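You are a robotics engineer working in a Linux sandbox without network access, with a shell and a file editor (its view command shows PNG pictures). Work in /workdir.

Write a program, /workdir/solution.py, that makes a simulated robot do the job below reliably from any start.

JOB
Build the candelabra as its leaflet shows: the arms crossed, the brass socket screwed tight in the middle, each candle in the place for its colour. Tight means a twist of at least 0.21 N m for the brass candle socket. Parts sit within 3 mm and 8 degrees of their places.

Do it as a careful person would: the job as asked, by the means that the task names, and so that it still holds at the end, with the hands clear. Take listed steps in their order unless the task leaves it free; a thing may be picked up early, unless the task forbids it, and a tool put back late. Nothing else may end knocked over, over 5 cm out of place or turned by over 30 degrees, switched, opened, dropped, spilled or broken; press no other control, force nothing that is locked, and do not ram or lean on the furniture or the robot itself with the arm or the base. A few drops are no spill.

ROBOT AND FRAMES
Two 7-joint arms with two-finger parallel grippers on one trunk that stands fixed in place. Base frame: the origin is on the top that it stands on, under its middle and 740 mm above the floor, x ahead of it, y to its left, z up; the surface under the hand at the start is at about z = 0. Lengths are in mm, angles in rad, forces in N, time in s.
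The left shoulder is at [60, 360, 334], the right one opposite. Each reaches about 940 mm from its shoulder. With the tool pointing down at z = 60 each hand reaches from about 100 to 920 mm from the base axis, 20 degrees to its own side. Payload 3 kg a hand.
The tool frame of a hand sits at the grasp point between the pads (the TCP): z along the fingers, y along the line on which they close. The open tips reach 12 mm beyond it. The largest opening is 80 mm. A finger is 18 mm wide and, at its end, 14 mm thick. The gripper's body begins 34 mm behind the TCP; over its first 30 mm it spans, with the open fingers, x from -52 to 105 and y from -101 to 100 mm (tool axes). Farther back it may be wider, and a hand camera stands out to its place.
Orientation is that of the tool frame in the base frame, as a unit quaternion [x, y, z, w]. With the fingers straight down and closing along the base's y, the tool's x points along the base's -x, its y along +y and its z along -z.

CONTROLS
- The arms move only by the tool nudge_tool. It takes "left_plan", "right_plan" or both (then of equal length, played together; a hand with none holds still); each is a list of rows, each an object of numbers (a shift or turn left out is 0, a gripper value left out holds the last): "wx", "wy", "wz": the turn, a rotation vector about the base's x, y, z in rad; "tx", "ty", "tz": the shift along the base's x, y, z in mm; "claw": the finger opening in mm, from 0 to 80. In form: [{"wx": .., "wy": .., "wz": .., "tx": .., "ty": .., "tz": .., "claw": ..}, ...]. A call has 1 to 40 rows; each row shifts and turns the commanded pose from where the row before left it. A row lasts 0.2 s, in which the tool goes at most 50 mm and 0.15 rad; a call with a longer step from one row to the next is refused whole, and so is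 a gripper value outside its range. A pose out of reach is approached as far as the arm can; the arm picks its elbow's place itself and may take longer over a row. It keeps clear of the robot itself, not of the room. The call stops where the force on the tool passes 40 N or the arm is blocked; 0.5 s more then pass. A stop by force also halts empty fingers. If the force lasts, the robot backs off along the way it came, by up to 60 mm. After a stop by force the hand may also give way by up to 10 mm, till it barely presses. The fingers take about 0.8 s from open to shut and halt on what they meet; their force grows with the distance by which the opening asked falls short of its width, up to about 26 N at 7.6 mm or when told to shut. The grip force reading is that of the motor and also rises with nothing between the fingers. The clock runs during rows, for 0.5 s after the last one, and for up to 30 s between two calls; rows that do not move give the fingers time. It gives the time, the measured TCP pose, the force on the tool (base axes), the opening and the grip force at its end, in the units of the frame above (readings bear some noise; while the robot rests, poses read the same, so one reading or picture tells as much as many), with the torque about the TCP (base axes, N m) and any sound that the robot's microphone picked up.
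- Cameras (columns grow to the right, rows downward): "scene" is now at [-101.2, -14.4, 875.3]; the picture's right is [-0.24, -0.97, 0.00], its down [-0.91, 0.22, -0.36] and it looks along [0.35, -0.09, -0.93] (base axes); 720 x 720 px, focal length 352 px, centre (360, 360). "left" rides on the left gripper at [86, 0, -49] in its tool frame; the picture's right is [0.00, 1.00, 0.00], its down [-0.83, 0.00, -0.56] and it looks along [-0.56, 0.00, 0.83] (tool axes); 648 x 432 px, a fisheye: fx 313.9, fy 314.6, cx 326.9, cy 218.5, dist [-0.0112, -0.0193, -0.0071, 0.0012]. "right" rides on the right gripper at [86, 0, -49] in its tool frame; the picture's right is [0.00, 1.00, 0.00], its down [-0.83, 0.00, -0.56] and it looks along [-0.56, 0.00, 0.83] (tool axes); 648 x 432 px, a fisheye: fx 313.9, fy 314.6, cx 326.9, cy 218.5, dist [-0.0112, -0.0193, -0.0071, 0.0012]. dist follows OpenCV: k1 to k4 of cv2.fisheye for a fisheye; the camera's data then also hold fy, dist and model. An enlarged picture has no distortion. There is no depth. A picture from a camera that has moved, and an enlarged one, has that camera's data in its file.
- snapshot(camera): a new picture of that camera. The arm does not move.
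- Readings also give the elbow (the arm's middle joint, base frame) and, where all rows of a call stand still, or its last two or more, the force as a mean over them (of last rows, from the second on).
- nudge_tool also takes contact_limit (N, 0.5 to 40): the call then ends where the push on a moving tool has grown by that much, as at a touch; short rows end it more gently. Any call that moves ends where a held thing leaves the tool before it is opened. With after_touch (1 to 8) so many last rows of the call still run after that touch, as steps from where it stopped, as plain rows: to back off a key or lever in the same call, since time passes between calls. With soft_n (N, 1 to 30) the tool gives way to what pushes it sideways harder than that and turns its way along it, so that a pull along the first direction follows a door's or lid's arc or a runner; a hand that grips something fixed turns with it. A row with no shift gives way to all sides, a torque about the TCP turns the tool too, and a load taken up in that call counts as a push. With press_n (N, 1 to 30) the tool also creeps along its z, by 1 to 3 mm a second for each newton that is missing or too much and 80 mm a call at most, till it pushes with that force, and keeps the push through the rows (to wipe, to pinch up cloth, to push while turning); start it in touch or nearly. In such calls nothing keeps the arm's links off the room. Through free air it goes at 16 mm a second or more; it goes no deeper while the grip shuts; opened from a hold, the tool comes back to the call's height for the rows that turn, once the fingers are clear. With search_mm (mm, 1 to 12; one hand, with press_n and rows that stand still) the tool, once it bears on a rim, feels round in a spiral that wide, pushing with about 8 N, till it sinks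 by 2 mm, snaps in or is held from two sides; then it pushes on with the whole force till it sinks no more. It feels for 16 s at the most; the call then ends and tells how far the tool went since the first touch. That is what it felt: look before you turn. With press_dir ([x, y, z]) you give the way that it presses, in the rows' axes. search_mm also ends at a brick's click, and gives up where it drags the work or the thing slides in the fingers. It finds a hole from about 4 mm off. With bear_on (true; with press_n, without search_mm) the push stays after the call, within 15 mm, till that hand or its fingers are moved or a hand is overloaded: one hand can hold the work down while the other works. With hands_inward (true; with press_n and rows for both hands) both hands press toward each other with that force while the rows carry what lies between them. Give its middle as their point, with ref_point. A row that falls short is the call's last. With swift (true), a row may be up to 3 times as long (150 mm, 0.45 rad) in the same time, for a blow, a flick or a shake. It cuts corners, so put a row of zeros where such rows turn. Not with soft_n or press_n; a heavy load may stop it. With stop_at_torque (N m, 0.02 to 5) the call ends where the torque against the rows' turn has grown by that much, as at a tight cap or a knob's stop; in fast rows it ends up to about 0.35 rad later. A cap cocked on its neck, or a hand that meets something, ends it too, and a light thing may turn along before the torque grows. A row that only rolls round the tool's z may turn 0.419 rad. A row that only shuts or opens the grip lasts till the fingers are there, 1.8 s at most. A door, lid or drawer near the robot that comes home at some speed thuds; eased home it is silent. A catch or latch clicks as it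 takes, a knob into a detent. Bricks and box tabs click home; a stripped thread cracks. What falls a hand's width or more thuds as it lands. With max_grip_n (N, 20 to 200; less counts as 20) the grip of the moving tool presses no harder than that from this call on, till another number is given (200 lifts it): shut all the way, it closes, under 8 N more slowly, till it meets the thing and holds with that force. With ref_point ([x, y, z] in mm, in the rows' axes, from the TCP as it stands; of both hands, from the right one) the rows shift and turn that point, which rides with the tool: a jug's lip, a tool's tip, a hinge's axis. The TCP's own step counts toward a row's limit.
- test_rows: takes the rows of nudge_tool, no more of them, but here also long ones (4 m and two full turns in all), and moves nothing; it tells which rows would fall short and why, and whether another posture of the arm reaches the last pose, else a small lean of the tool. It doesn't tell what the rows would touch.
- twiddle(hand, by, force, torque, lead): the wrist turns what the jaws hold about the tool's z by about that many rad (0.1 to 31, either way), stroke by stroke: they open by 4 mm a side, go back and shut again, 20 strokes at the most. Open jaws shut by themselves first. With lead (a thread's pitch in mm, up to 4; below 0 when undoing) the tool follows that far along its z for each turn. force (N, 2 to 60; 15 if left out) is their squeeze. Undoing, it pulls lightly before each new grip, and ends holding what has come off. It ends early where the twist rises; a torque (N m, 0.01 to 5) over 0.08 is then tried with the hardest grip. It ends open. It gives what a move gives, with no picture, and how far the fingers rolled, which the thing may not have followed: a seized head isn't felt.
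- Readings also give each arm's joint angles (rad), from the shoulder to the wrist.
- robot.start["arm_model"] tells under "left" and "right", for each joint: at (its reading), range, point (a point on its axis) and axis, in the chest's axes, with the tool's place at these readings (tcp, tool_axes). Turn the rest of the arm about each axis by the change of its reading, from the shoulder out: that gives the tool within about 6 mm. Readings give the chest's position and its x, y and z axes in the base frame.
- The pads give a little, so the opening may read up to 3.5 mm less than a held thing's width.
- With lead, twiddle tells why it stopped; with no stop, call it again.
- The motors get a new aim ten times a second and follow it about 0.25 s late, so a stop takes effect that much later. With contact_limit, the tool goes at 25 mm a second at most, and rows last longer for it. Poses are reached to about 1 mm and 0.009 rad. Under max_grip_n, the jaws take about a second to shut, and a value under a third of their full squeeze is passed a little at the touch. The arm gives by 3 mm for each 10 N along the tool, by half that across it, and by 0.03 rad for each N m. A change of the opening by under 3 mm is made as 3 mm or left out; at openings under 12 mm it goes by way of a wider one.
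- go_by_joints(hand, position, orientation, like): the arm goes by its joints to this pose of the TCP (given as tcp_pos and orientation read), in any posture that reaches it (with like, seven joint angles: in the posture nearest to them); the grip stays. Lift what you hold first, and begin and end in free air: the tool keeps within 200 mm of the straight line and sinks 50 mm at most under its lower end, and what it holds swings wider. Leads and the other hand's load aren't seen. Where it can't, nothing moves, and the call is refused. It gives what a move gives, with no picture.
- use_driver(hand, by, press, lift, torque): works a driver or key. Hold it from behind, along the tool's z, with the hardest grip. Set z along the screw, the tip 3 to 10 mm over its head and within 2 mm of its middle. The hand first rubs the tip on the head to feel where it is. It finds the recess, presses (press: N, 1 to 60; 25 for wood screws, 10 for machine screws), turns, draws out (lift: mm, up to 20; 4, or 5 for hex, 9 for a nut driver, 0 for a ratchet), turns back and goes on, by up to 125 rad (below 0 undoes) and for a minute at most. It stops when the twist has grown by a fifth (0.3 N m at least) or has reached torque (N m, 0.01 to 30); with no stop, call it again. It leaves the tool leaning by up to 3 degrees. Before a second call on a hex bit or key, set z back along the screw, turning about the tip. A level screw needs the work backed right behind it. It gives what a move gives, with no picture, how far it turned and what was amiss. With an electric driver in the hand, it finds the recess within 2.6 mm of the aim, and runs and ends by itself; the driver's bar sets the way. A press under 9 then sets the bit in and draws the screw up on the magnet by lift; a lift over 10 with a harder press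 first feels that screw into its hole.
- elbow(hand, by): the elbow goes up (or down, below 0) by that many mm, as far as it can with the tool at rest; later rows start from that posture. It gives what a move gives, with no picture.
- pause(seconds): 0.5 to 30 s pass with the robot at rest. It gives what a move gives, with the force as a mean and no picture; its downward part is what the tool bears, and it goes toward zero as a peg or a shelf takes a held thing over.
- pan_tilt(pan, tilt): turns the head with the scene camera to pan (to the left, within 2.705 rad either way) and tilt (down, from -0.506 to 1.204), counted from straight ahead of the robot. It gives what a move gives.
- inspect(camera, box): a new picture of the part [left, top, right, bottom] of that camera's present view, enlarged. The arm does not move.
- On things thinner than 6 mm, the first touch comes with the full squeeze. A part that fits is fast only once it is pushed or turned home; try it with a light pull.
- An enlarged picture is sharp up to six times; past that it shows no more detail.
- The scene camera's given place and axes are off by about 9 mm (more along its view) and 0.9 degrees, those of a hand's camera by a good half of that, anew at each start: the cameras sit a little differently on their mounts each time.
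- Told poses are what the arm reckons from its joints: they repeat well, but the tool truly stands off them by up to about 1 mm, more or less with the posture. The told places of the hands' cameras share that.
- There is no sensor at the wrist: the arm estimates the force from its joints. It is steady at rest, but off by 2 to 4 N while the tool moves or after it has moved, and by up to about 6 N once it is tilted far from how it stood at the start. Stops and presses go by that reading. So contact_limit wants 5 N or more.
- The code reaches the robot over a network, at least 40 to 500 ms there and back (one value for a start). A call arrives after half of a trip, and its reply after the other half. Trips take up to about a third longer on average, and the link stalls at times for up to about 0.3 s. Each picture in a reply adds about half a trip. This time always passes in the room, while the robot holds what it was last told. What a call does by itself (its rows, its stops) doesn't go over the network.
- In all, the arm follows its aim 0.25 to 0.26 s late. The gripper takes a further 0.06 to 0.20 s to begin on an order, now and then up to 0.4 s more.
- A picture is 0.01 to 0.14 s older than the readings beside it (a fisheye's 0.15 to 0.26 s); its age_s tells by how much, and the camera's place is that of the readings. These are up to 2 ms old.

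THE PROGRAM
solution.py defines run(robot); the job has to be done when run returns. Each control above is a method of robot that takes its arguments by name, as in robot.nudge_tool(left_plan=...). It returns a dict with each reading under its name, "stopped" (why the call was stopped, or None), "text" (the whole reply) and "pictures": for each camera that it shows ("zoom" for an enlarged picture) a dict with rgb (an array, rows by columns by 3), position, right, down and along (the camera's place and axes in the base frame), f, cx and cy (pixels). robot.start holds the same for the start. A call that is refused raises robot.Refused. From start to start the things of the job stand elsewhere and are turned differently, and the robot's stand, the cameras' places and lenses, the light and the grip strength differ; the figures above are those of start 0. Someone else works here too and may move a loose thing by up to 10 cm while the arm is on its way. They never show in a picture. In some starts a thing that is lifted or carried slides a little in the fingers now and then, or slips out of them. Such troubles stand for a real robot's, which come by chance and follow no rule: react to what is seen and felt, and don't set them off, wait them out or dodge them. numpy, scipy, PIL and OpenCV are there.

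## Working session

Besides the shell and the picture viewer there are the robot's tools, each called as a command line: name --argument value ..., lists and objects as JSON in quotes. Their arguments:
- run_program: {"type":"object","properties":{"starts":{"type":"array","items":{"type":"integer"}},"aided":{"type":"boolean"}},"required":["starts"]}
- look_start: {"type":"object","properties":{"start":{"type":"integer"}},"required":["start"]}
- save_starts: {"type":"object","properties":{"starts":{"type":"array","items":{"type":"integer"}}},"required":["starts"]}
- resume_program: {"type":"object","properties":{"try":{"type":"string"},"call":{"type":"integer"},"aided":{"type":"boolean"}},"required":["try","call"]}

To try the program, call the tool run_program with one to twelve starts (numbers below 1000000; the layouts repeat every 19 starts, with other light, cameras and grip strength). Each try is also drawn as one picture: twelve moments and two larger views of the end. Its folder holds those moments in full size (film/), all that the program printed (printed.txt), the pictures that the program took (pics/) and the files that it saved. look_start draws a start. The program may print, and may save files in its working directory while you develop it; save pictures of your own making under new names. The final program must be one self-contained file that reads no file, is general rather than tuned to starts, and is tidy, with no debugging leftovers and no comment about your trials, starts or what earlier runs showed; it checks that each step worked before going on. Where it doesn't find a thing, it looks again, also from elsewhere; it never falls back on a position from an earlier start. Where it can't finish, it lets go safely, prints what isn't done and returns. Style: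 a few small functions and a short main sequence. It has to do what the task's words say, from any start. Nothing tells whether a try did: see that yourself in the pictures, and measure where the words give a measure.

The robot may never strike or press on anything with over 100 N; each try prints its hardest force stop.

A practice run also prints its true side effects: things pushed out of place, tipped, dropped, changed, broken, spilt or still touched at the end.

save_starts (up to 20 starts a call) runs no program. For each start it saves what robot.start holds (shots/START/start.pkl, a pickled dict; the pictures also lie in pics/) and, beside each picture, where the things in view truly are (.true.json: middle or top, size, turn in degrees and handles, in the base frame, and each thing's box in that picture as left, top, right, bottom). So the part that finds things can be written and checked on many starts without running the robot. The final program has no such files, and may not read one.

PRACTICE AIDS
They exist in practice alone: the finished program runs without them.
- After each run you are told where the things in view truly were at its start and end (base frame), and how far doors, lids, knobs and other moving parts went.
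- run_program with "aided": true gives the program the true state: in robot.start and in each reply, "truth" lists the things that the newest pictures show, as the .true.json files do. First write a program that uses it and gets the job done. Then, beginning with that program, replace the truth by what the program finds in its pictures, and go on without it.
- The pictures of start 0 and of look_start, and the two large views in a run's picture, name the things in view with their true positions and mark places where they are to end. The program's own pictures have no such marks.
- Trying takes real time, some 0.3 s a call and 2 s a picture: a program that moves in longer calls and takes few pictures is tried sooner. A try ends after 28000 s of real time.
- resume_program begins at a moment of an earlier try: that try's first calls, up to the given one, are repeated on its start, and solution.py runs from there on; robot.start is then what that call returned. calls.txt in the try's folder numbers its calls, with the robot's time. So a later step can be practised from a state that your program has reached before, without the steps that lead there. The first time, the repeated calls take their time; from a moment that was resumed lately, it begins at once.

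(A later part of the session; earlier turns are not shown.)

```bash
cd /workdir; wc -l src/*; cat src/g_cell.py src/h_work.py src/k_main.py
```

```text
   95 src/a_head.py
  114 src/b_shapes.py
  146 src/c_vision.py
  152 src/d_arms.py
  133 src/e_hand.py
  110 src/f_parts.py
  389 src/g_cell.py
  262 src/h_work.py
  216 src/i_survey.py
   34 src/j_calibrate.py
  141 src/k_main.py
 1792 total
# ---------------------------------------------------------------- planning moves

HEADINGS = np.arange(24) * np.pi / 12
TILTS = (0, 0.25, 0.5, 0.6, -0.25, -0.5, -0.7, -0.9, -1.05)
SKEWS = np.add.outer((0, np.pi), (-0.5, -0.25, 0, 0.25, 0.5)).ravel()
HOVER = 50
NOTHING = np.zeros((0, 4))


class Cell:
    """The two hands and what is known to stand on the table."""

    def __init__(self, robot):
        self.hands = [Hand(robot, side) for side in SIDES]
        self.troubles = (Setback, robot.Refused)
        self.room = np.vstack([TRUNK, chain((560, -760, 150), (560, 760, 150), 150, 28), (600 + FAR, 0, 0, FAR)])
        self.parts, self.handled = [], None
        self.setbacks, self.site_ready = 0, False
        self.tried, self.failed = [], []    # tool poses of this attempt at a step, and of those that went wrong

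    @property
    def foot(self):
        return next((part for part in self.parts if part.kind is FOOT), None)

    def put_foot(self, frame):
        """Notes where the foot stands, with all that is seated on it."""
        change = upright(frame[:3, 3] * (1, 1, 0), yaw_of(frame)) @ inv(self.foot.frame)
        for part in self.built():
            part.frame = change @ part.frame

    def put_seat(self, seat, at):
        """Notes where a seat is found: its arm turns on the stem, and the foot moves by the rest."""
        if seat.arm:
            stem = pose(self.foot.frame[:3, 3])
            angle = bearing(at - stem[:3, 3]) - bearing(self.place(seat)[:3, 3] - stem[:3, 3])
            for part in self.parts:
                if part.seat and seat.arm in (part.seat, part.seat.arm):
                    part.frame = rolled(stem, angle) @ inv(stem) @ part.frame
        self.put_foot(shifted(self.foot.frame, at - self.place(seat)[:3, 3]))

    def built(self):
        return [part for part in self.parts if part.seat or part.kind is FOOT]

    def seated(self, seat):
        return next((part for part in self.parts if part.seat is seat), None)

    def place(self, seat):
        """Where a seat is now. The arms have some play on the stem."""
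        arm = seat.arm and self.seated(seat.arm)
        return (arm.frame @ inv(seat.arm.place) if arm else self.foot.frame) @ seat.place

    def loose(self, kind):
        return [part for part in self.parts if part.kind is kind and not part.seat]

    def missing(self):
        needed = Counter([FOOT, RACK] + [seat.kind for seat in STEPS])
        return list((needed - Counter(part.kind for part in self.parts)).elements())

    def held(self):
        return next((hand.part for hand in self.hands if hand.part), None)

    def ready_first(self):
        return sorted(self.hands, key=Hand.parked)

    def other(self, hand):
        return self.hands[hand is self.hands[0]]

    def things(self, *without):
        """The balls of the room and of the parts on the table."""
        return np.vstack([self.room] + [part.balls() for part in self.parts if part not in without])

    def obstacles(self, hand, *without):
        """What stands in a hand's way while the other arm is parked."""
        return np.vstack([self.things(hand.part, *without), self.other(hand).body(PARKED)])


def find_way(cell, hand, q, after=None):
    """A clear way to a posture: from where the arm is, or from the pick of a move with its part in the fingers."""
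    part = after.part if after else hand.part
    load = np.vstack([fingers(part.kind.width), placed(inv(after.grasp), part.kind.balls)]) if after else hand.load()
    obstacles = np.vstack([TABLE, cell.things(part, cell.other(hand).part), cell.other(hand).body()])
    return route(hand.side, after.pick if after else hand.joints, q, obstacles, load)


def travel(cell, hand, q, goal=None):
    """Takes an arm to a posture by a clear way."""
    way, hand.hover = find_way(cell, hand, q), 0
    if way is None:
        raise Setback('no clear way for the %s arm' % hand.side)
    for n in range(1, len(way)):
        hand.swing(way[n - 1], way[n], goal if n == len(way) - 1 else None)
    hand.hover = hand.aim[2, 3]


def park(cell, hand):
    if not hand.parked():
        travel(cell, hand, PARKED)


def visit(cell, hand, tool):
    """Takes a hand to a pose in free air, if it can get there."""
    obstacles = np.vstack([TABLE, cell.obstacles(hand)])
    q, strain = posture(hand.side, tool, obstacles, hand.joints)
    if strain > 3 or clearance(placed(tool, np.vstack([PALM, hand.load()])), obstacles) < 15:
        return False
    park(cell, cell.other(hand))
    if not hand.reaches(tool) or find_way(cell, hand, q) is None:
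        return False
    travel(cell, hand, q, tool)
    hand.rest()
    return True


def lookouts(cell, point):
    """Takes the hands in turn to poses over a point of the candelabra."""
    height = max(part.balls()[:, 2].max() for part in cell.built()) + 55
    for hand, off in product(cell.ready_first(), (0.8, -0.8, 0, 1.6, -1.6)):
        if visit(cell, hand, pose((*point[:2], height), pointing(hand.heading_to(point) + off))):
            yield hand


class Reach:
    """Rates tool poses that a hand comes down to from a hover, among given obstacles."""

    def __init__(self, cell, hand, obstacles, gap, hover, touched=TABLE):
        self.cell, self.hand, self.obstacles, self.hover = cell, hand, obstacles, hover
        self.body, self.touched, self.known = np.vstack([PALM, fingers(gap)]), touched, {}

    def __call__(self, tool):
        if label(tool) not in self.known:
            self.known[label(tool)] = self.rate(tool)
        return self.known[label(tool)]

    def rate(self, tool):
        """The cost of a tool pose, and the posture for the hover."""
        side, way = self.hand.side, np.array([raised(tool, z) for z in np.linspace(0, self.hover, 4)])
        room = clearance(placed(way, self.body), self.obstacles).min()
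        if min(room, clearance(placed(tool, PALM), self.touched)) < 3:
            return np.inf, None
        obstacles = np.vstack([TABLE, self.obstacles])
        low, low_strain = posture(side, tool, obstacles)
        high, high_strain = (None, np.inf) if low is None else posture(side, way[-1], obstacles, low)
        if high is None or abs(high - low).max() > 0.9:
            return np.inf, None
        cost = max(low_strain, high_strain) + 0.12 * max(25 - room, 0) + 1.2 * (np.pi - lean_of(tool))
        cost += 3 * sum(norm((tool - past)[:2, 3]) < 25 and norm((tool - past)[:3, :3]) < 0.6 for past in self.cell.failed)
        return cost + 0.05 * abs(high - self.hand.joints).max(), high


def around(point, heading, tilt):
    """The tool pose with the pads' middle at a point, or as low over it as the table lets the finger tips go."""
    x, y, z = point
    return pose((x, y, max(z, 9 * (np.cos(tilt) + abs(np.sin(tilt))) + 1.8)), pointing(heading, tilt)) @ pose((0, 0, -3))


def grasps(part, tilts):
    """Tool poses that hold a part by its sides, or a stubby one by its ends."""
    kind, axis = part.kind, bearing(part.frame[:, 2])
    if kind is FOOT:
        headings = yaw_of(part.frame) + HEADINGS[::6]
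    elif kind.keyed:
        headings = yaw_of(part.frame) + SKEWS
    else:
        headings = axis + HEADINGS[::12] if part.on_side() else HEADINGS
    handles = list(product([carry(part.frame, (0, 0, kind.grip))], headings))
    handles += list(product([part.middle() + (0, 0, 5)], axis + HEADINGS[6::12])) * part.stubby()
    return [around(point, heading, tilt) for (point, heading), tilt in product(handles, tilts)]


def handholds(part):
    """Tool poses by which a part can be towed: a long one by its middle or an end, another by its near side."""
    if part.kind.ends:
        ends = carry(part.frame, part.kind.ends)
        return [around(*choice) for choice in product([*ends, part.middle()], bearing(ends[1] - ends[0]) + SKEWS, TILTS)]
    return [around(part.middle() - about(2, heading)[:, 0] * 0.23 * part.kind.width * np.sign(tilt), heading, tilt)
            for heading, tilt in product(HEADINGS, TILTS)]


def poses_of(kind, frame):
    """The poses in which a part fills the same place."""
    return [rolled(frame, yaw) for yaw in ((0, np.pi) if kind.keyed else HEADINGS)]


def seat_reach(cell, hand, seat):
    obstacles = cell.obstacles(hand)
    beside = obstacles[norm(obstacles[:, :2] - cell.place(seat)[:2, 3], axis=1) > 17]
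    return Reach(cell, hand, beside, seat.kind.width + 12, seat.entry - seat.drop + 75)


def seat_cost(cell, hand, seat):
    reach = seat_reach(cell, hand, seat)
    return min(reach(tool)[0] for tool in grasps(Part(seat.kind, raised(cell.place(seat), seat.drop)), [0]))


@dataclass(eq=False)
class Move:
    cost: float
    hand: Hand
    part: Part
    grasp: np.ndarray       # the tool in the frame of the part
    pick: np.ndarray        # posture over the part
    goal: np.ndarray        # the part's pose when it is let go
    put: np.ndarray         # posture over the goal

    def stops(self):
        ends = ([] if self.hand.part else [(self.part.frame, self.pick)]) + [(self.goal, self.put)]
        return [tool for frame, q in ends for tool in (frame @ self.grasp, forward(self.hand.side, q)[0])]


def picks(cell, hand, part, tools, extra=NOTHING):
    """Those of the tool poses in which an empty hand can get hold of a part: cost, grasp and the posture over it."""
    obstacles, found = np.vstack([cell.obstacles(hand, part), extra]), []
    reach = Reach(cell, hand, obstacles, part.opening(), HOVER, np.vstack([TABLE, part.balls()]))
    for tool in tools:
        cost, over = reach(tool)
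        if over is not None:
            sight = chain((raised(tool, HOVER) @ hand.camera)[:3, 3], tool[:3, 3], 7, 12)[:9]
            grasp = inv(part.frame) @ tool
            found.append((cost + 3 * (clearance(sight, obstacles) < 0) + 1.5 * abs(grasp[2, 1]) + 0.4 * hand.parked(), grasp, over))
    return found


def pick_cost(cell, part, tilts, hands, extra=NOTHING):
    return min((cost for hand in hands for cost, _, _ in picks(cell, hand, part, grasps(part, tilts), extra)), default=np.inf)


def holds(cell, hand, part, tilts):
    """The picks of a part; while a part is held, only that hold."""
    if hand.part is part:
        return [(0, inv(hand.hold), hand.joints)]
    return [] if cell.held() else picks(cell, hand, part, grasps(part, tilts))


def moves(part, ways, goals, put):
    """The moves that join one of the ways to hold a part with one of its goals."""
    for (cost, grasp, over_part), goal in product(ways, goals):
        tool = goal @ grasp
        put_cost, over_goal = put(tool) if abs(tool[2, 1]) < 0.2 and tool[2, 2] < 0 else (np.inf, None)
        if over_goal is not None:
            yield Move(cost + put_cost + 0.15 * abs(over_goal - over_part).max(), put.hand, part, grasp, over_part, goal, over_goal)


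def cheapest(cell, found):
    """The cheapest move that the robot can make, or None. The hand that it does not need is parked."""
    barred = set()
    for move in sorted(found, key=lambda move: move.cost):
        if label(move.pick) not in barred:
            park(cell, cell.other(move.hand))
            if all(map(move.hand.reaches, move.stops())):
                if find_way(cell, move.hand, move.pick) is not None and find_way(cell, move.hand, move.put, move) is not None:
                    return move
                barred.add(label(move.pick))


def plan_seating(cell, seat):
    """The best way to take a part straight from above and seat it, or None."""
    goals = poses_of(seat.kind, raised(cell.place(seat), seat.drop))
    found = []
    for hand in cell.hands:
        put = seat_reach(cell, hand, seat)
        for part in cell.loose(seat.kind):
            if not part.lies():
                found += moves(part, holds(cell, hand, part, [0]), goals, put)
    return cheapest(cell, found)


def plan_stroke(cell, socket):
    """The best long clockwise turn that a hand can give the socket, or None."""
    found = []
    for hand in cell.hands:
        reach = table_reach(cell, hand, socket)
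        for cost, grasp, over in picks(cell, hand, socket, grasps(socket, [0])):
            q = over
            for angle in HEADINGS[1:12]:
                before, (more, q) = q, reach(rolled(socket.frame, -angle) @ grasp)
                if q is None or abs(q - before).max() > 0.6:
                    break
                cost = max(cost, more)
                found.append(Move(cost + 8 / angle, hand, socket, grasp, over, rolled(socket.frame, -angle), q))
    return cheapest(cell, found)


def finished(foot, seats=STEPS):
    """The balls of the candelabra on a foot."""
    return np.vstack([placed(foot, FOOT.balls)] + [placed(foot @ seat.place, seat.kind.balls) for seat in seats])


def hemmed_in(cell, part, hands):
    """Tells whether none of the hands could take a part straight from above once the candelabra has grown."""
    seats = STEPS[:max(n for n, seat in enumerate(STEPS) if seat.kind is part.kind)]
    return part.lies() or pick_cost(cell, part, [0], hands, finished(cell.foot.frame, seats)) > 4


def rehearse(cell, foot):
    """How hard it is to reach all seats, and the candles in the rack, with the foot in this pose."""
    trial, cost = copy(cell), 0
    trial.parts = [part for part in cell.parts if part.kind in (RACK, *CANDLES)]
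    if clearance(finished(foot), trial.things()) < 12:
        return np.inf
    trial.parts.append(Part(FOOT, foot))
    if any(hemmed_in(trial, part, cell.hands) for kind in CANDLES for part in trial.loose(kind)):
        return np.inf
    for seat in STEPS:
        cost = max(cost, min(seat_cost(trial, hand, seat) for hand in cell.hands))
        trial.parts.append(Part(seat.kind, trial.place(seat), seat))
    return cost


def free_spots(cell, part, obstacles):
    """A few places on the table with much room around them, the nearer the better."""
    spots = grid((200, 400), 20) + (370, 0)
    obstacles = obstacles[obstacles[:, 2] - obstacles[:, 3] < 250]
    gaps, way = cdist(spots, obstacles[:, :2]) - obstacles[:, 3], norm(spots - part.frame[:2, 3], axis=1)
    size = (norm(part.kind.balls[:, :2], axis=1) + part.kind.balls[:, 3]).max()
    tall = obstacles[:, 2] + obstacles[:, 3] > 55
    merit = np.minimum(gaps.min(1) - size, 40) + np.minimum(gaps[:, tall].min(1), 220 if part is cell.foot else 130) / 2
    merit -= 0.03 * way + 0.5 * np.maximum(300 - cdist(spots, [(60, 360), (60, -360)]).min(1), 0)
    for _ in range(12):
        best = merit.argmax()
        yield np.r_[spots[best], 0]
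        merit[norm(spots - spots[best], axis=1) < 70] = -np.inf


def table_reach(cell, hand, part):
    return Reach(cell, hand, cell.obstacles(hand, part), part.opening(), HOVER)


def landings(part):
    """Poses about the origin in which a part may be let go on its way to standing, the best first.
< truncated lines 343-421 >
...n_side()
    view = close_up(hand, kind, part.frame)
    view.cover = np.vstack([NOTHING] + [other.balls() for other in cell.parts if other is not part])
    frame, seen = measure(kind.shape, part.frame, view, (5, 5, 6) if part.seat else (13, 13, 0),
                          (3, 3, 3 if part.seat else 0.5, 0, 0, 0.1 * turns), (-0.08, 0, 0.08) if turns else (0,))
    if seen < 0.42:
        raise Setback('the %s is not where it was' % kind.name)
    part.frame = frame


def approach(cell, move):
    """Brings the open fingers around a part."""
    hand, part = move.hand, move.part
    cell.handled, cell.tried = part, [part.frame @ move.grasp, move.goal @ move.grasp]
    if abs(hand.gap - part.opening()) > 3:
        hand.jaws(part.opening())
    travel(cell, hand, move.pick, raised(part.frame @ move.grasp, HOVER))
    hand.rest()
    locate(cell, hand, part)
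    tool = part.frame @ move.grasp
    if hand.glide(raised(tool, 22)):
        hand.probe(22, 5, 10)
    if norm((hand.tool - tool)[:3, 3]) > 3.5:
        raise Setback('the fingers did not get around the ' + part.kind.name)


def grip(hand, kind, span):
    hand.jaws(0)
    if not -5.5 < hand.gap + 1 - span < 3.5:
        hand.jaws(span + 16)
        raise Setback('the fingers missed the ' + kind.name)


def seize(cell, move):
    hand, part = move.hand, move.part
    span = part.kind.height if abs(move.grasp[2, 1]) > 0.7 else part.kind.width
    approach(cell, move)
    grip(hand, part.kind, span)
    hand.part, hand.hold, hand.span = part, inv(hand.tool) @ part.frame, span


def take(cell, move):
    if not move.hand.part:
        seize(cell, move)
        move.hand.glide(raised(move.hand.aim, 45), 12)


def measure_hold(hand, view):
    """Finds how the held part sits in the fingers."""
    kind, tool = hand.part.kind, view.told @ inv(hand.camera)
    axes, pivot = tool[:3, :3], pose((0, 0, 3))
    frames = [tool @ pivot @ pose(axes=about(1, lean)) @ inv(pivot) @ hand.hold for lean in (0, -0.12, 0.12)]
    offsets = (grid((3, 1, 5), 0.7) + (0, 0, 2)) @ axes.T
    frame, seen = fit(kind.shape, frames, view, offsets, (2, 2, 2, 0.01, 0.05, 0.05 * kind.keyed), axes)
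    if seen < 0.22:
        raise Setback('the %s does not sit well in the fingers' % kind.name)
    hand.hold = inv(tool) @ frame


def measure_peg(cell, hand, seat, yaw):
    """Looks at the peg from two heights and at the held part. Gives the part's place."""
    peg, top = raised(cell.place(seat), -seat.level), carry(cell.place(seat), (0, 0, seat.entry))
    on_stem = seat.peg is FOOT.shape
    stack = np.vstack([NOTHING] + [part.balls() for part in cell.parts if part.seat and on_stem])
    hand.rest(0.8)
    far = hand.look(top - (0, 0, 75), 80) if on_stem else hand.look(top - (0, 0, 10), 40)
    far.cover = np.vstack([stack, placed(hand.tool, hand.load())])
    slack = (2, 2, 0.6, 0.002, 0.002, 0.05 * on_stem)
    found, seen = measure(seat.peg, peg, far, (11, 11, 0), slack)
    if seen < 0.25:
        raise Setback('the place for the %s is not where it was' % seat.kind.name)
    shift = (found - peg)[:3, 3] * (1, 1, 0)
    hand.glide(upright(top + shift + (0, 0, 28), yaw) @ inv(hand.hold), rest=3)
    measure_hold(hand, hand.look(carry(hand.tool @ hand.hold, (0, 0, hand.part.kind.height / 2)), 34))
    near = hand.look(top + shift - (0, 0, 8), 18 if on_stem else 28)
    near.cover = stack[stack[:, 2] < 105]
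    found, seen = refine(seat.peg, found, [far, near], slack)
    tip = carry(found, (0, 0, seat.level + seat.entry))
    return upright(tip - (0, 0, seat.entry), yaw + difference(peg, found)[5])


def let_go(hand):
    part, hand.part = hand.part, None
    part.frame = hand.tool @ hand.hold
    hand.jaws(hand.span + 12)


def lower(cell, hand, seat, yaw):
    """Brings the held part down on its peg. Tells whether it went on."""
    place = measure_peg(cell, hand, seat, yaw)
    if not seat.kind.keyed:
        place = upright(place[:3, 3], yaw_of(hand.tool @ hand.hold))
    hand.glide(raised(place, seat.entry + 7) @ inv(hand.hold), 12)
    hand.probe(seat.entry - seat.drop - seat.thread + 6.5, 2.5, 9 if seat.arm else 14)
    home = place[2, 3] + seat.drop + seat.thread + 3
    if (hand.tool @ hand.hold)[2, 3] > home:
        hand.feel_in(8)
        place = hand.tool @ hand.hold
    cell.put_seat(seat, place[:3, 3])
    return (hand.tool @ hand.hold)[2, 3] < home


def sighted(hand, kind, place):
    """The pose of a part that is seen to sit in a place, or None."""
    reach, yaws = ((2, 2, 5), np.linspace(-0.1, 0.1, 7)) if kind.keyed else ((4, 4, 5), [0])
    frame, seen = measure(kind.shape, place, close_up(hand, kind, place, 75 if kind.keyed else 42), reach,
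                          (1, 1, 3, 0.03, 0.03, 0.1 * kind.keyed), yaws)
    miss = difference(place, frame)
    if seen > 0.25 and norm(miss[:2]) < 5 and abs(miss[2]) < 3.5 and abs(miss[3:]).max() < 0.14:
        return upright(place[:3, 3], yaw_of(frame))


def check_seat(cell, part, seat, above, *hands):
    """Makes sure by a picture that a part sits so far above its seat; in doubt, looks from elsewhere too."""
    place = raised(cell.place(seat), above)
    for hand in concatenated(hands, islice(lookouts(cell, place[:3, 3]), 2)):
        frame = sighted(hand, part.kind, place)
        if frame is not None:
            part.frame, part.seat = frame, seat
            return
    raise Setback('the %s is not in its place' % part.kind.name)


def put_on(cell, move, seat):
    hand, part = move.hand, move.part
    travel(cell, hand, move.put, raised(move.goal @ move.grasp, seat.entry - seat.drop + 75))
    for _ in range(4):
        if lower(cell, hand, seat, yaw_of(move.goal)):
            break
        hand.lift()
    else:
        raise Setback('the %s would not go on' % part.kind.name)
    let_go(hand)
    hand.glide(raised(hand.aim, seat.entry - seat.drop + 30), 15, rest=2)
    check_seat(cell, part, seat, seat.thread, hand)


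def bear_on(hand):
    """Grips the socket and bears down on it, so that the foot stays put."""
    grip(hand, BRASS_SOCKET, BRASS_SOCKET.width)
    hand.glide(raised(hand.aim, -4))


def stroke(hand, angle):
    """Turns the socket by an angle. Tells whether it went the whole way."""
    bear_on(hand)
    through = hand.glide(raised(rolled(hand.aim, angle), angle * LEAD / (2 * np.pi)), 12, stop_at_torque=TWIST)
    hand.jaws(BRASS_SOCKET.width + 12)
    return through


def tighten(hand):
    """Turns the socket in small steps till it resists. Gives its twist: the drop in torque as the fingers open."""
    bear_on(hand)
    slack = hand.torque[2]
    for _ in range(14):
        hand.glide(rolled(hand.aim, -0.05))
        if hand.torque[2] - slack > TWIST + 0.04:
            break
    strained = hand.torque[2]
    hand.jaws(BRASS_SOCKET.width + 12)
    return strained - hand.torque[2]


def screw(cell, seat):
    """Screws the socket down till it is measured to be tight."""
    socket = cell.seated(seat)
    move = plan_stroke(cell, socket)
    if not move:
        raise Setback('no way to turn the brass socket')
    hand, angle = move.hand, difference(socket.frame, move.goal)[5]
    approach(cell, move)
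    start, turned = raised(hand.aim, (cell.place(seat) - socket.frame)[2, 3] + 3), 0
    while turned < 45:
        hand.glide(start)
        turned -= angle
        if not stroke(hand, angle) or turned > 30:
            hand.glide(start)
            if tighten(hand) > TWIST:
                hand.glide(raised(hand.aim, 40), 15, rest=2)
                return check_seat(cell, socket, seat, 0, hand)
    raise Setback('the brass socket does not get tight')


def slide(cell, move, opening):
    """Slides a part over the table with the fingers this far open, and forgets it: it may have turned or rolled."""
    approach(cell, move)
    move.hand.jaws(opening)
    if move.hand.gap < 4:
        move.hand.jaws(move.part.opening())
        raise Setback('the fingers missed the ' + move.part.kind.name)
    move.hand.glide(raised(move.goal @ move.grasp, 1), 5, contact_limit=15)
    move.hand.jaws(move.part.opening())
    move.hand.lift()
    cell.parts.remove(move.part)


def topple(cell, arm):
    """Pushes over an arm that lies on its side, with a finger against the top of its hub."""
    tools = [around((*arm.middle()[:2], 29), *choice) for choice in product(yaw_of(arm.frame) + SKEWS, TILTS)]
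    move = plan_sliding(cell, arm, tools, [shifted(arm.frame, -42 * unit(arm.frame[:3, 2] * (1, 1, 0)))])
    if move:
        slide(cell, move, arm.opening())
    return bool(move)


def tow(cell, part):
    """Pulls a part out of a corner."""
    move = part is not cell.foot and not cell.held() and plan_towing(cell, part)
    if move:
        slide(cell, move, 0)
    return bool(move)


def relocate(cell, part, suits):
    """Carries a part to a free spot. One that is left to fall over there is forgotten."""
    move = plan_setting_aside(cell, part, suits)
    if not move:
        return False
    hand, tool, inverted = move.hand, move.goal @ move.grasp, part.lies() and not part.on_side()
    take(cell, move)
    travel(cell, hand, move.put, raised(tool, HOVER))
    hand.glide(raised(tool, 12))
    hand.probe(13, 2.5, 8)
    if part is cell.foot:
        cell.put_foot(move.goal)
    let_go(hand)
    part.frame = move.goal if lean_of(move.goal) > 1 else upright(move.goal[:3, 3] * (1, 1, 0), yaw_of(move.goal))
    part.vetted = not part.lies()
    if inverted:
        cell.parts.remove(part)
    hand.lift()
    return True


def set_aside(cell, part, suits=lambda frame: True):
    """Brings a part nearer to standing on a free spot of the table."""
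    cornered = not cell.held() and pick_cost(cell, part, TILTS, cell.hands) > 5
    if part.kind in ARMS and part.lies():
        done = topple(cell, part) or tow(cell, part)
    else:
        done = cornered and tow(cell, part) or relocate(cell, part, suits) or not cornered and tow(cell, part)
    if not done:
        raise Setback('no way to move the ' + part.kind.name)
# ---------------------------------------------------------------- the job

def rise(cell):
    """Takes both hands up and back from where they start."""
    for hand in cell.hands:
        x, y, z = hand.aim[:3, 3]
        hand.glide(pose((min(x, 440), y, max(z, 400)), hand.aim[:3, :3]), 40)


def recover(cell):
    """Lifts the hands clear, looks where the foot is and forgets what may have moved."""
    cell.setbacks, cell.failed, cell.tried = cell.setbacks + 1, cell.failed + cell.tried, []
    for hand in cell.hands:
        hand.lift()
    if cell.foot and cell.held() is cell.foot:
        set_aside(cell, cell.foot)
    if cell.foot:
        track_foot(cell)
    if cell.site_ready:
        orient(cell)
    if cell.held() and (cell.setbacks > 1 or not cell.site_ready):
        set_aside(cell, cell.held())
    doubtful = cell.parts if cell.setbacks % 4 == 0 or cell.handled and cell.handled.kind in CANDLES else [cell.handled]
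    if not cell.held():
        cell.parts = [part for part in cell.parts if part in cell.built() or part not in doubtful]


def persist(cell, step, *arguments):
    """Does a step, and after a setback takes stock and tries again."""
    cell.setbacks, cell.failed, cell.tried = 0, [], []
    for attempt in range(12):
        try:
            if attempt:
                recover(cell)
            return step(cell, *arguments)
        except cell.troubles as setback:
            print('Setback:', setback)
    raise Setback('gave up after twelve tries')


def prepare(cell):
    rise(cell)
    persist(cell, find_leaflet)
    persist(cell, survey, [FOOT])
    for hand in reversed(cell.hands):
        persist(cell, calibrate, hand)
    persist(cell, find_leaflet)


def choose_site(cell):
    """Chooses the way of the long arm; a foot that stands too cramped is first moved."""
    for limit in (4, 6, np.inf):
        choices = [rolled(cell.foot.frame, yaw) for yaw in (0, np.pi / 2)]
        costs = [rehearse(cell, foot) for foot in choices]
        if min(costs) < limit:
            return cell.put_foot(choices[np.argmin(costs)])
        set_aside(cell, cell.foot, lambda foot: rehearse(cell, foot) < 3)
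        orient(cell)
    raise Setback('no room for the candelabra')


def clear_for(cell, part, hands):
    """Moves a part toward where one of the hands can take it straight from above."""
    set_aside(cell, part, lambda frame: not hemmed_in(cell, Part(part.kind, frame), hands))
    survey(cell, KINDS)


def make_room(cell):
    """Settles where the candelabra is to grow, and moves the parts that it would hem in."""
    if not cell.site_ready:
        if not cell.seated(STEPS[1]):
            choose_site(cell)
        for part in cell.parts:
            part.vetted = False
        cell.site_ready = True
    for _ in range(60):
        doubtful = [part for kind in KINDS[2:] for part in cell.loose(kind) if not part.vetted]
        if not doubtful or cell.held():
            return
        doubtful[0].vetted = True
        if hemmed_in(cell, doubtful[0], cell.hands):
            clear_for(cell, doubtful[0], cell.hands)


def take_stock(cell, seat):
    """Finds all the parts. One that is nowhere on the table may have dropped into its seat."""
    if not cell.site_ready:
        orient(cell)
    try:
        survey(cell, KINDS)
    except Setback:
        if cell.missing() != [seat.kind]:
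            raise
        part = Part(seat.kind, cell.place(seat))
        check_seat(cell, part, seat, seat.thread)
        cell.parts.append(part)


def fill(cell, seat):
    """Puts a part in its seat; one that lies or stands awkwardly is first stood on a free spot."""
    take_stock(cell, seat)
    if cell.seated(seat):
        return
    make_room(cell)
    for _ in range(4):
        move = plan_seating(cell, seat)
        if move:
            take(cell, move)
            return put_on(cell, move, seat)
        hands = [hand for hand in cell.hands if seat_cost(cell, hand, seat) < np.inf]
        if not hands:
            break
        spares = cell.loose(seat.kind)
        clear_for(cell, cell.held() or spares[cell.setbacks % len(spares)], hands)
    raise Setback('no way to bring the %s to its place' % seat.kind.name)


def withdraw(cell):
    """Puts down what is still held and takes the hands away."""
    for hand in cell.ready_first():
        hand.lift()
        if hand.part:
            set_aside(cell, hand.part)
        park(cell, hand)


def run(robot):
    cell = Cell(robot)
    try:
        prepare(cell)
        for seat in STEPS:
            persist(cell, fill, seat)
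            if seat.thread:
                persist(cell, screw, seat)
                persist(cell, orient)
    except cell.troubles as setback:
        print('Not done (%s):' % setback, ', '.join(seat.kind.name for seat in STEPS if not cell.seated(seat)))
    try:
        withdraw(cell)
    except cell.troubles as setback:
        print('The hands are not parked:', setback)
```

```bash
cd /workdir; sed -n 335,389p src/g_cell.py; sed -n 1,32p src/h_work.py
```

```text
def stands_up(cell, part):
    """Tells whether a hand can easily stand a lying part up on the spot."""
    goals = poses_of(part.kind, shifted(landings(part)[0], part.middle() * (1, 1, 0)))
    return any(move.cost < 7 + cell.setbacks for hand in cell.hands
               for move in moves(part, picks(cell, hand, part, grasps(part, TILTS)), goals, table_reach(cell, hand, part)))


def plan_setting_aside(cell, part, suits):
    """The best way to stand a part on a free spot, one that suits if there is any, or None.

    A lying part that cannot be stood up as it lies is laid down where it can be."""
    kind = part.kind
    ways = {hand: holds(cell, hand, part, TILTS) for hand in cell.hands}
    obstacles = np.vstack([cell.things(*cell.built()) if part is cell.foot else cell.things(part)]
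                          + [finished(cell.foot.frame, STEPS[:4])] * (part is not cell.foot))
    spots = list(free_spots(cell, part, obstacles)) * any(ways.values())
    for choosy, landing, spot in product((True, False), landings(part), spots):
        goals = [rolled(shifted(landing, spot), yaw) for yaw in HEADINGS]
        goals = [goal for goal in goals if clearance(placed(goal, kind.balls), obstacles) > 8]
        if goals and (not choosy or suits(upright(spot))):
            if part.on_side() and lean_of(landing) > 1:
                goals = [goal for goal in goals[::2] if stands_up(cell, Part(kind, goal))]
            move = cheapest(cell, [move for hand in cell.hands for move in moves(part, ways[hand], goals, table_reach(cell, hand, part))])
            if move:
                return move


def plan_sliding(cell, part, tools, goals):
    """The best way to move the fingers level from one of the tool poses, as far as to one of the goals, or None."""
    def direct(move):
        way = np.linspace(part.frame, move.goal, 7) @ move.grasp
        body = placed(way, np.vstack([PALM, fingers(part.opening())]))
        return abs(move.put - move.pick).max() < 0.7 and clearance(body, cell.things(part)).min() > 0

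    return cheapest(cell, filter(direct, [move for hand in cell.hands for move in moves(
        part, picks(cell, hand, part, tools), goals, table_reach(cell, hand, part))]))


def plan_towing(cell, part):
    """The best way to slide a part to where it is easy to take, or None."""
    def passable(by):
        x, y, _ = part.middle() + by
        gaps = clearance(placed(np.linspace(part.frame, shifted(part.frame, by), 12), part.kind.balls), cell.things(part))
        return by.any() and x > 150 and abs(y) <= max(abs(part.middle()[1]), 450) and gaps.min() > min(gaps[0] - 2, 2)

    goals = [shifted(part.frame, by) for by in filter(passable, grid((140, 140, 0), 70))]
    trial = copy(cell)
    trial.parts = [other for other in cell.parts if other is not part]
    costs = [pick_cost(trial, Part(part.kind, goal), TILTS[::2], cell.hands) for goal in goals]
    for limit in (3, 4.5):
        move = plan_sliding(cell, part, handholds(part), [goal for goal, cost in zip(goals, costs) if cost < limit])
        if move:
            return move
# ---------------------------------------------------------------- handling the parts

LEAD = 1.25     # of the thread
TWIST = 0.26    # N m


def measure(shape, frame, view, reach, slack, yaws=(0,), step=0.7):
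    """Fits a shape near the frame where it is expected. Reach is how far to search along each axis."""
    frames = [pose(frame[:3, 3], about(2, yaw) @ frame[:3, :3]) for yaw in yaws]
    return fit(shape, frames, view, grid(reach, step), slack, blur_mm=0.6 * step)


def close_up(hand, kind, frame, radius=42):
    return hand.look(carry(frame, (0, 0, max(kind.height - 30, kind.height / 2))), radius)


def locate(cell, hand, part):
    """Looks closely at a part and corrects its pose."""
    kind, turns = part.kind, part.kind.keyed or part.on_side()
    view = close_up(hand, kind, part.frame)
    view.cover = np.vstack([NOTHING] + [other.balls() for other in cell.parts if other is not part])
    frame, seen = measure(kind.shape, part.frame, view, (5, 5, 6) if part.seat else (13, 13, 0),
                          (3, 3, 3 if part.seat else 0.5, 0, 0, 0.1 * turns), (-0.08, 0, 0.08) if turns else (0,))
    if seen < 0.42:
        raise Setback('the %s is not where it was' % kind.name)
    part.frame = frame


def approach(cell, move):
    """Brings the open fingers around a part."""
    hand, part = move.hand, move.part
    cell.handled, cell.tried = part, [part.frame @ move.grasp, move.goal @ move.grasp]
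```

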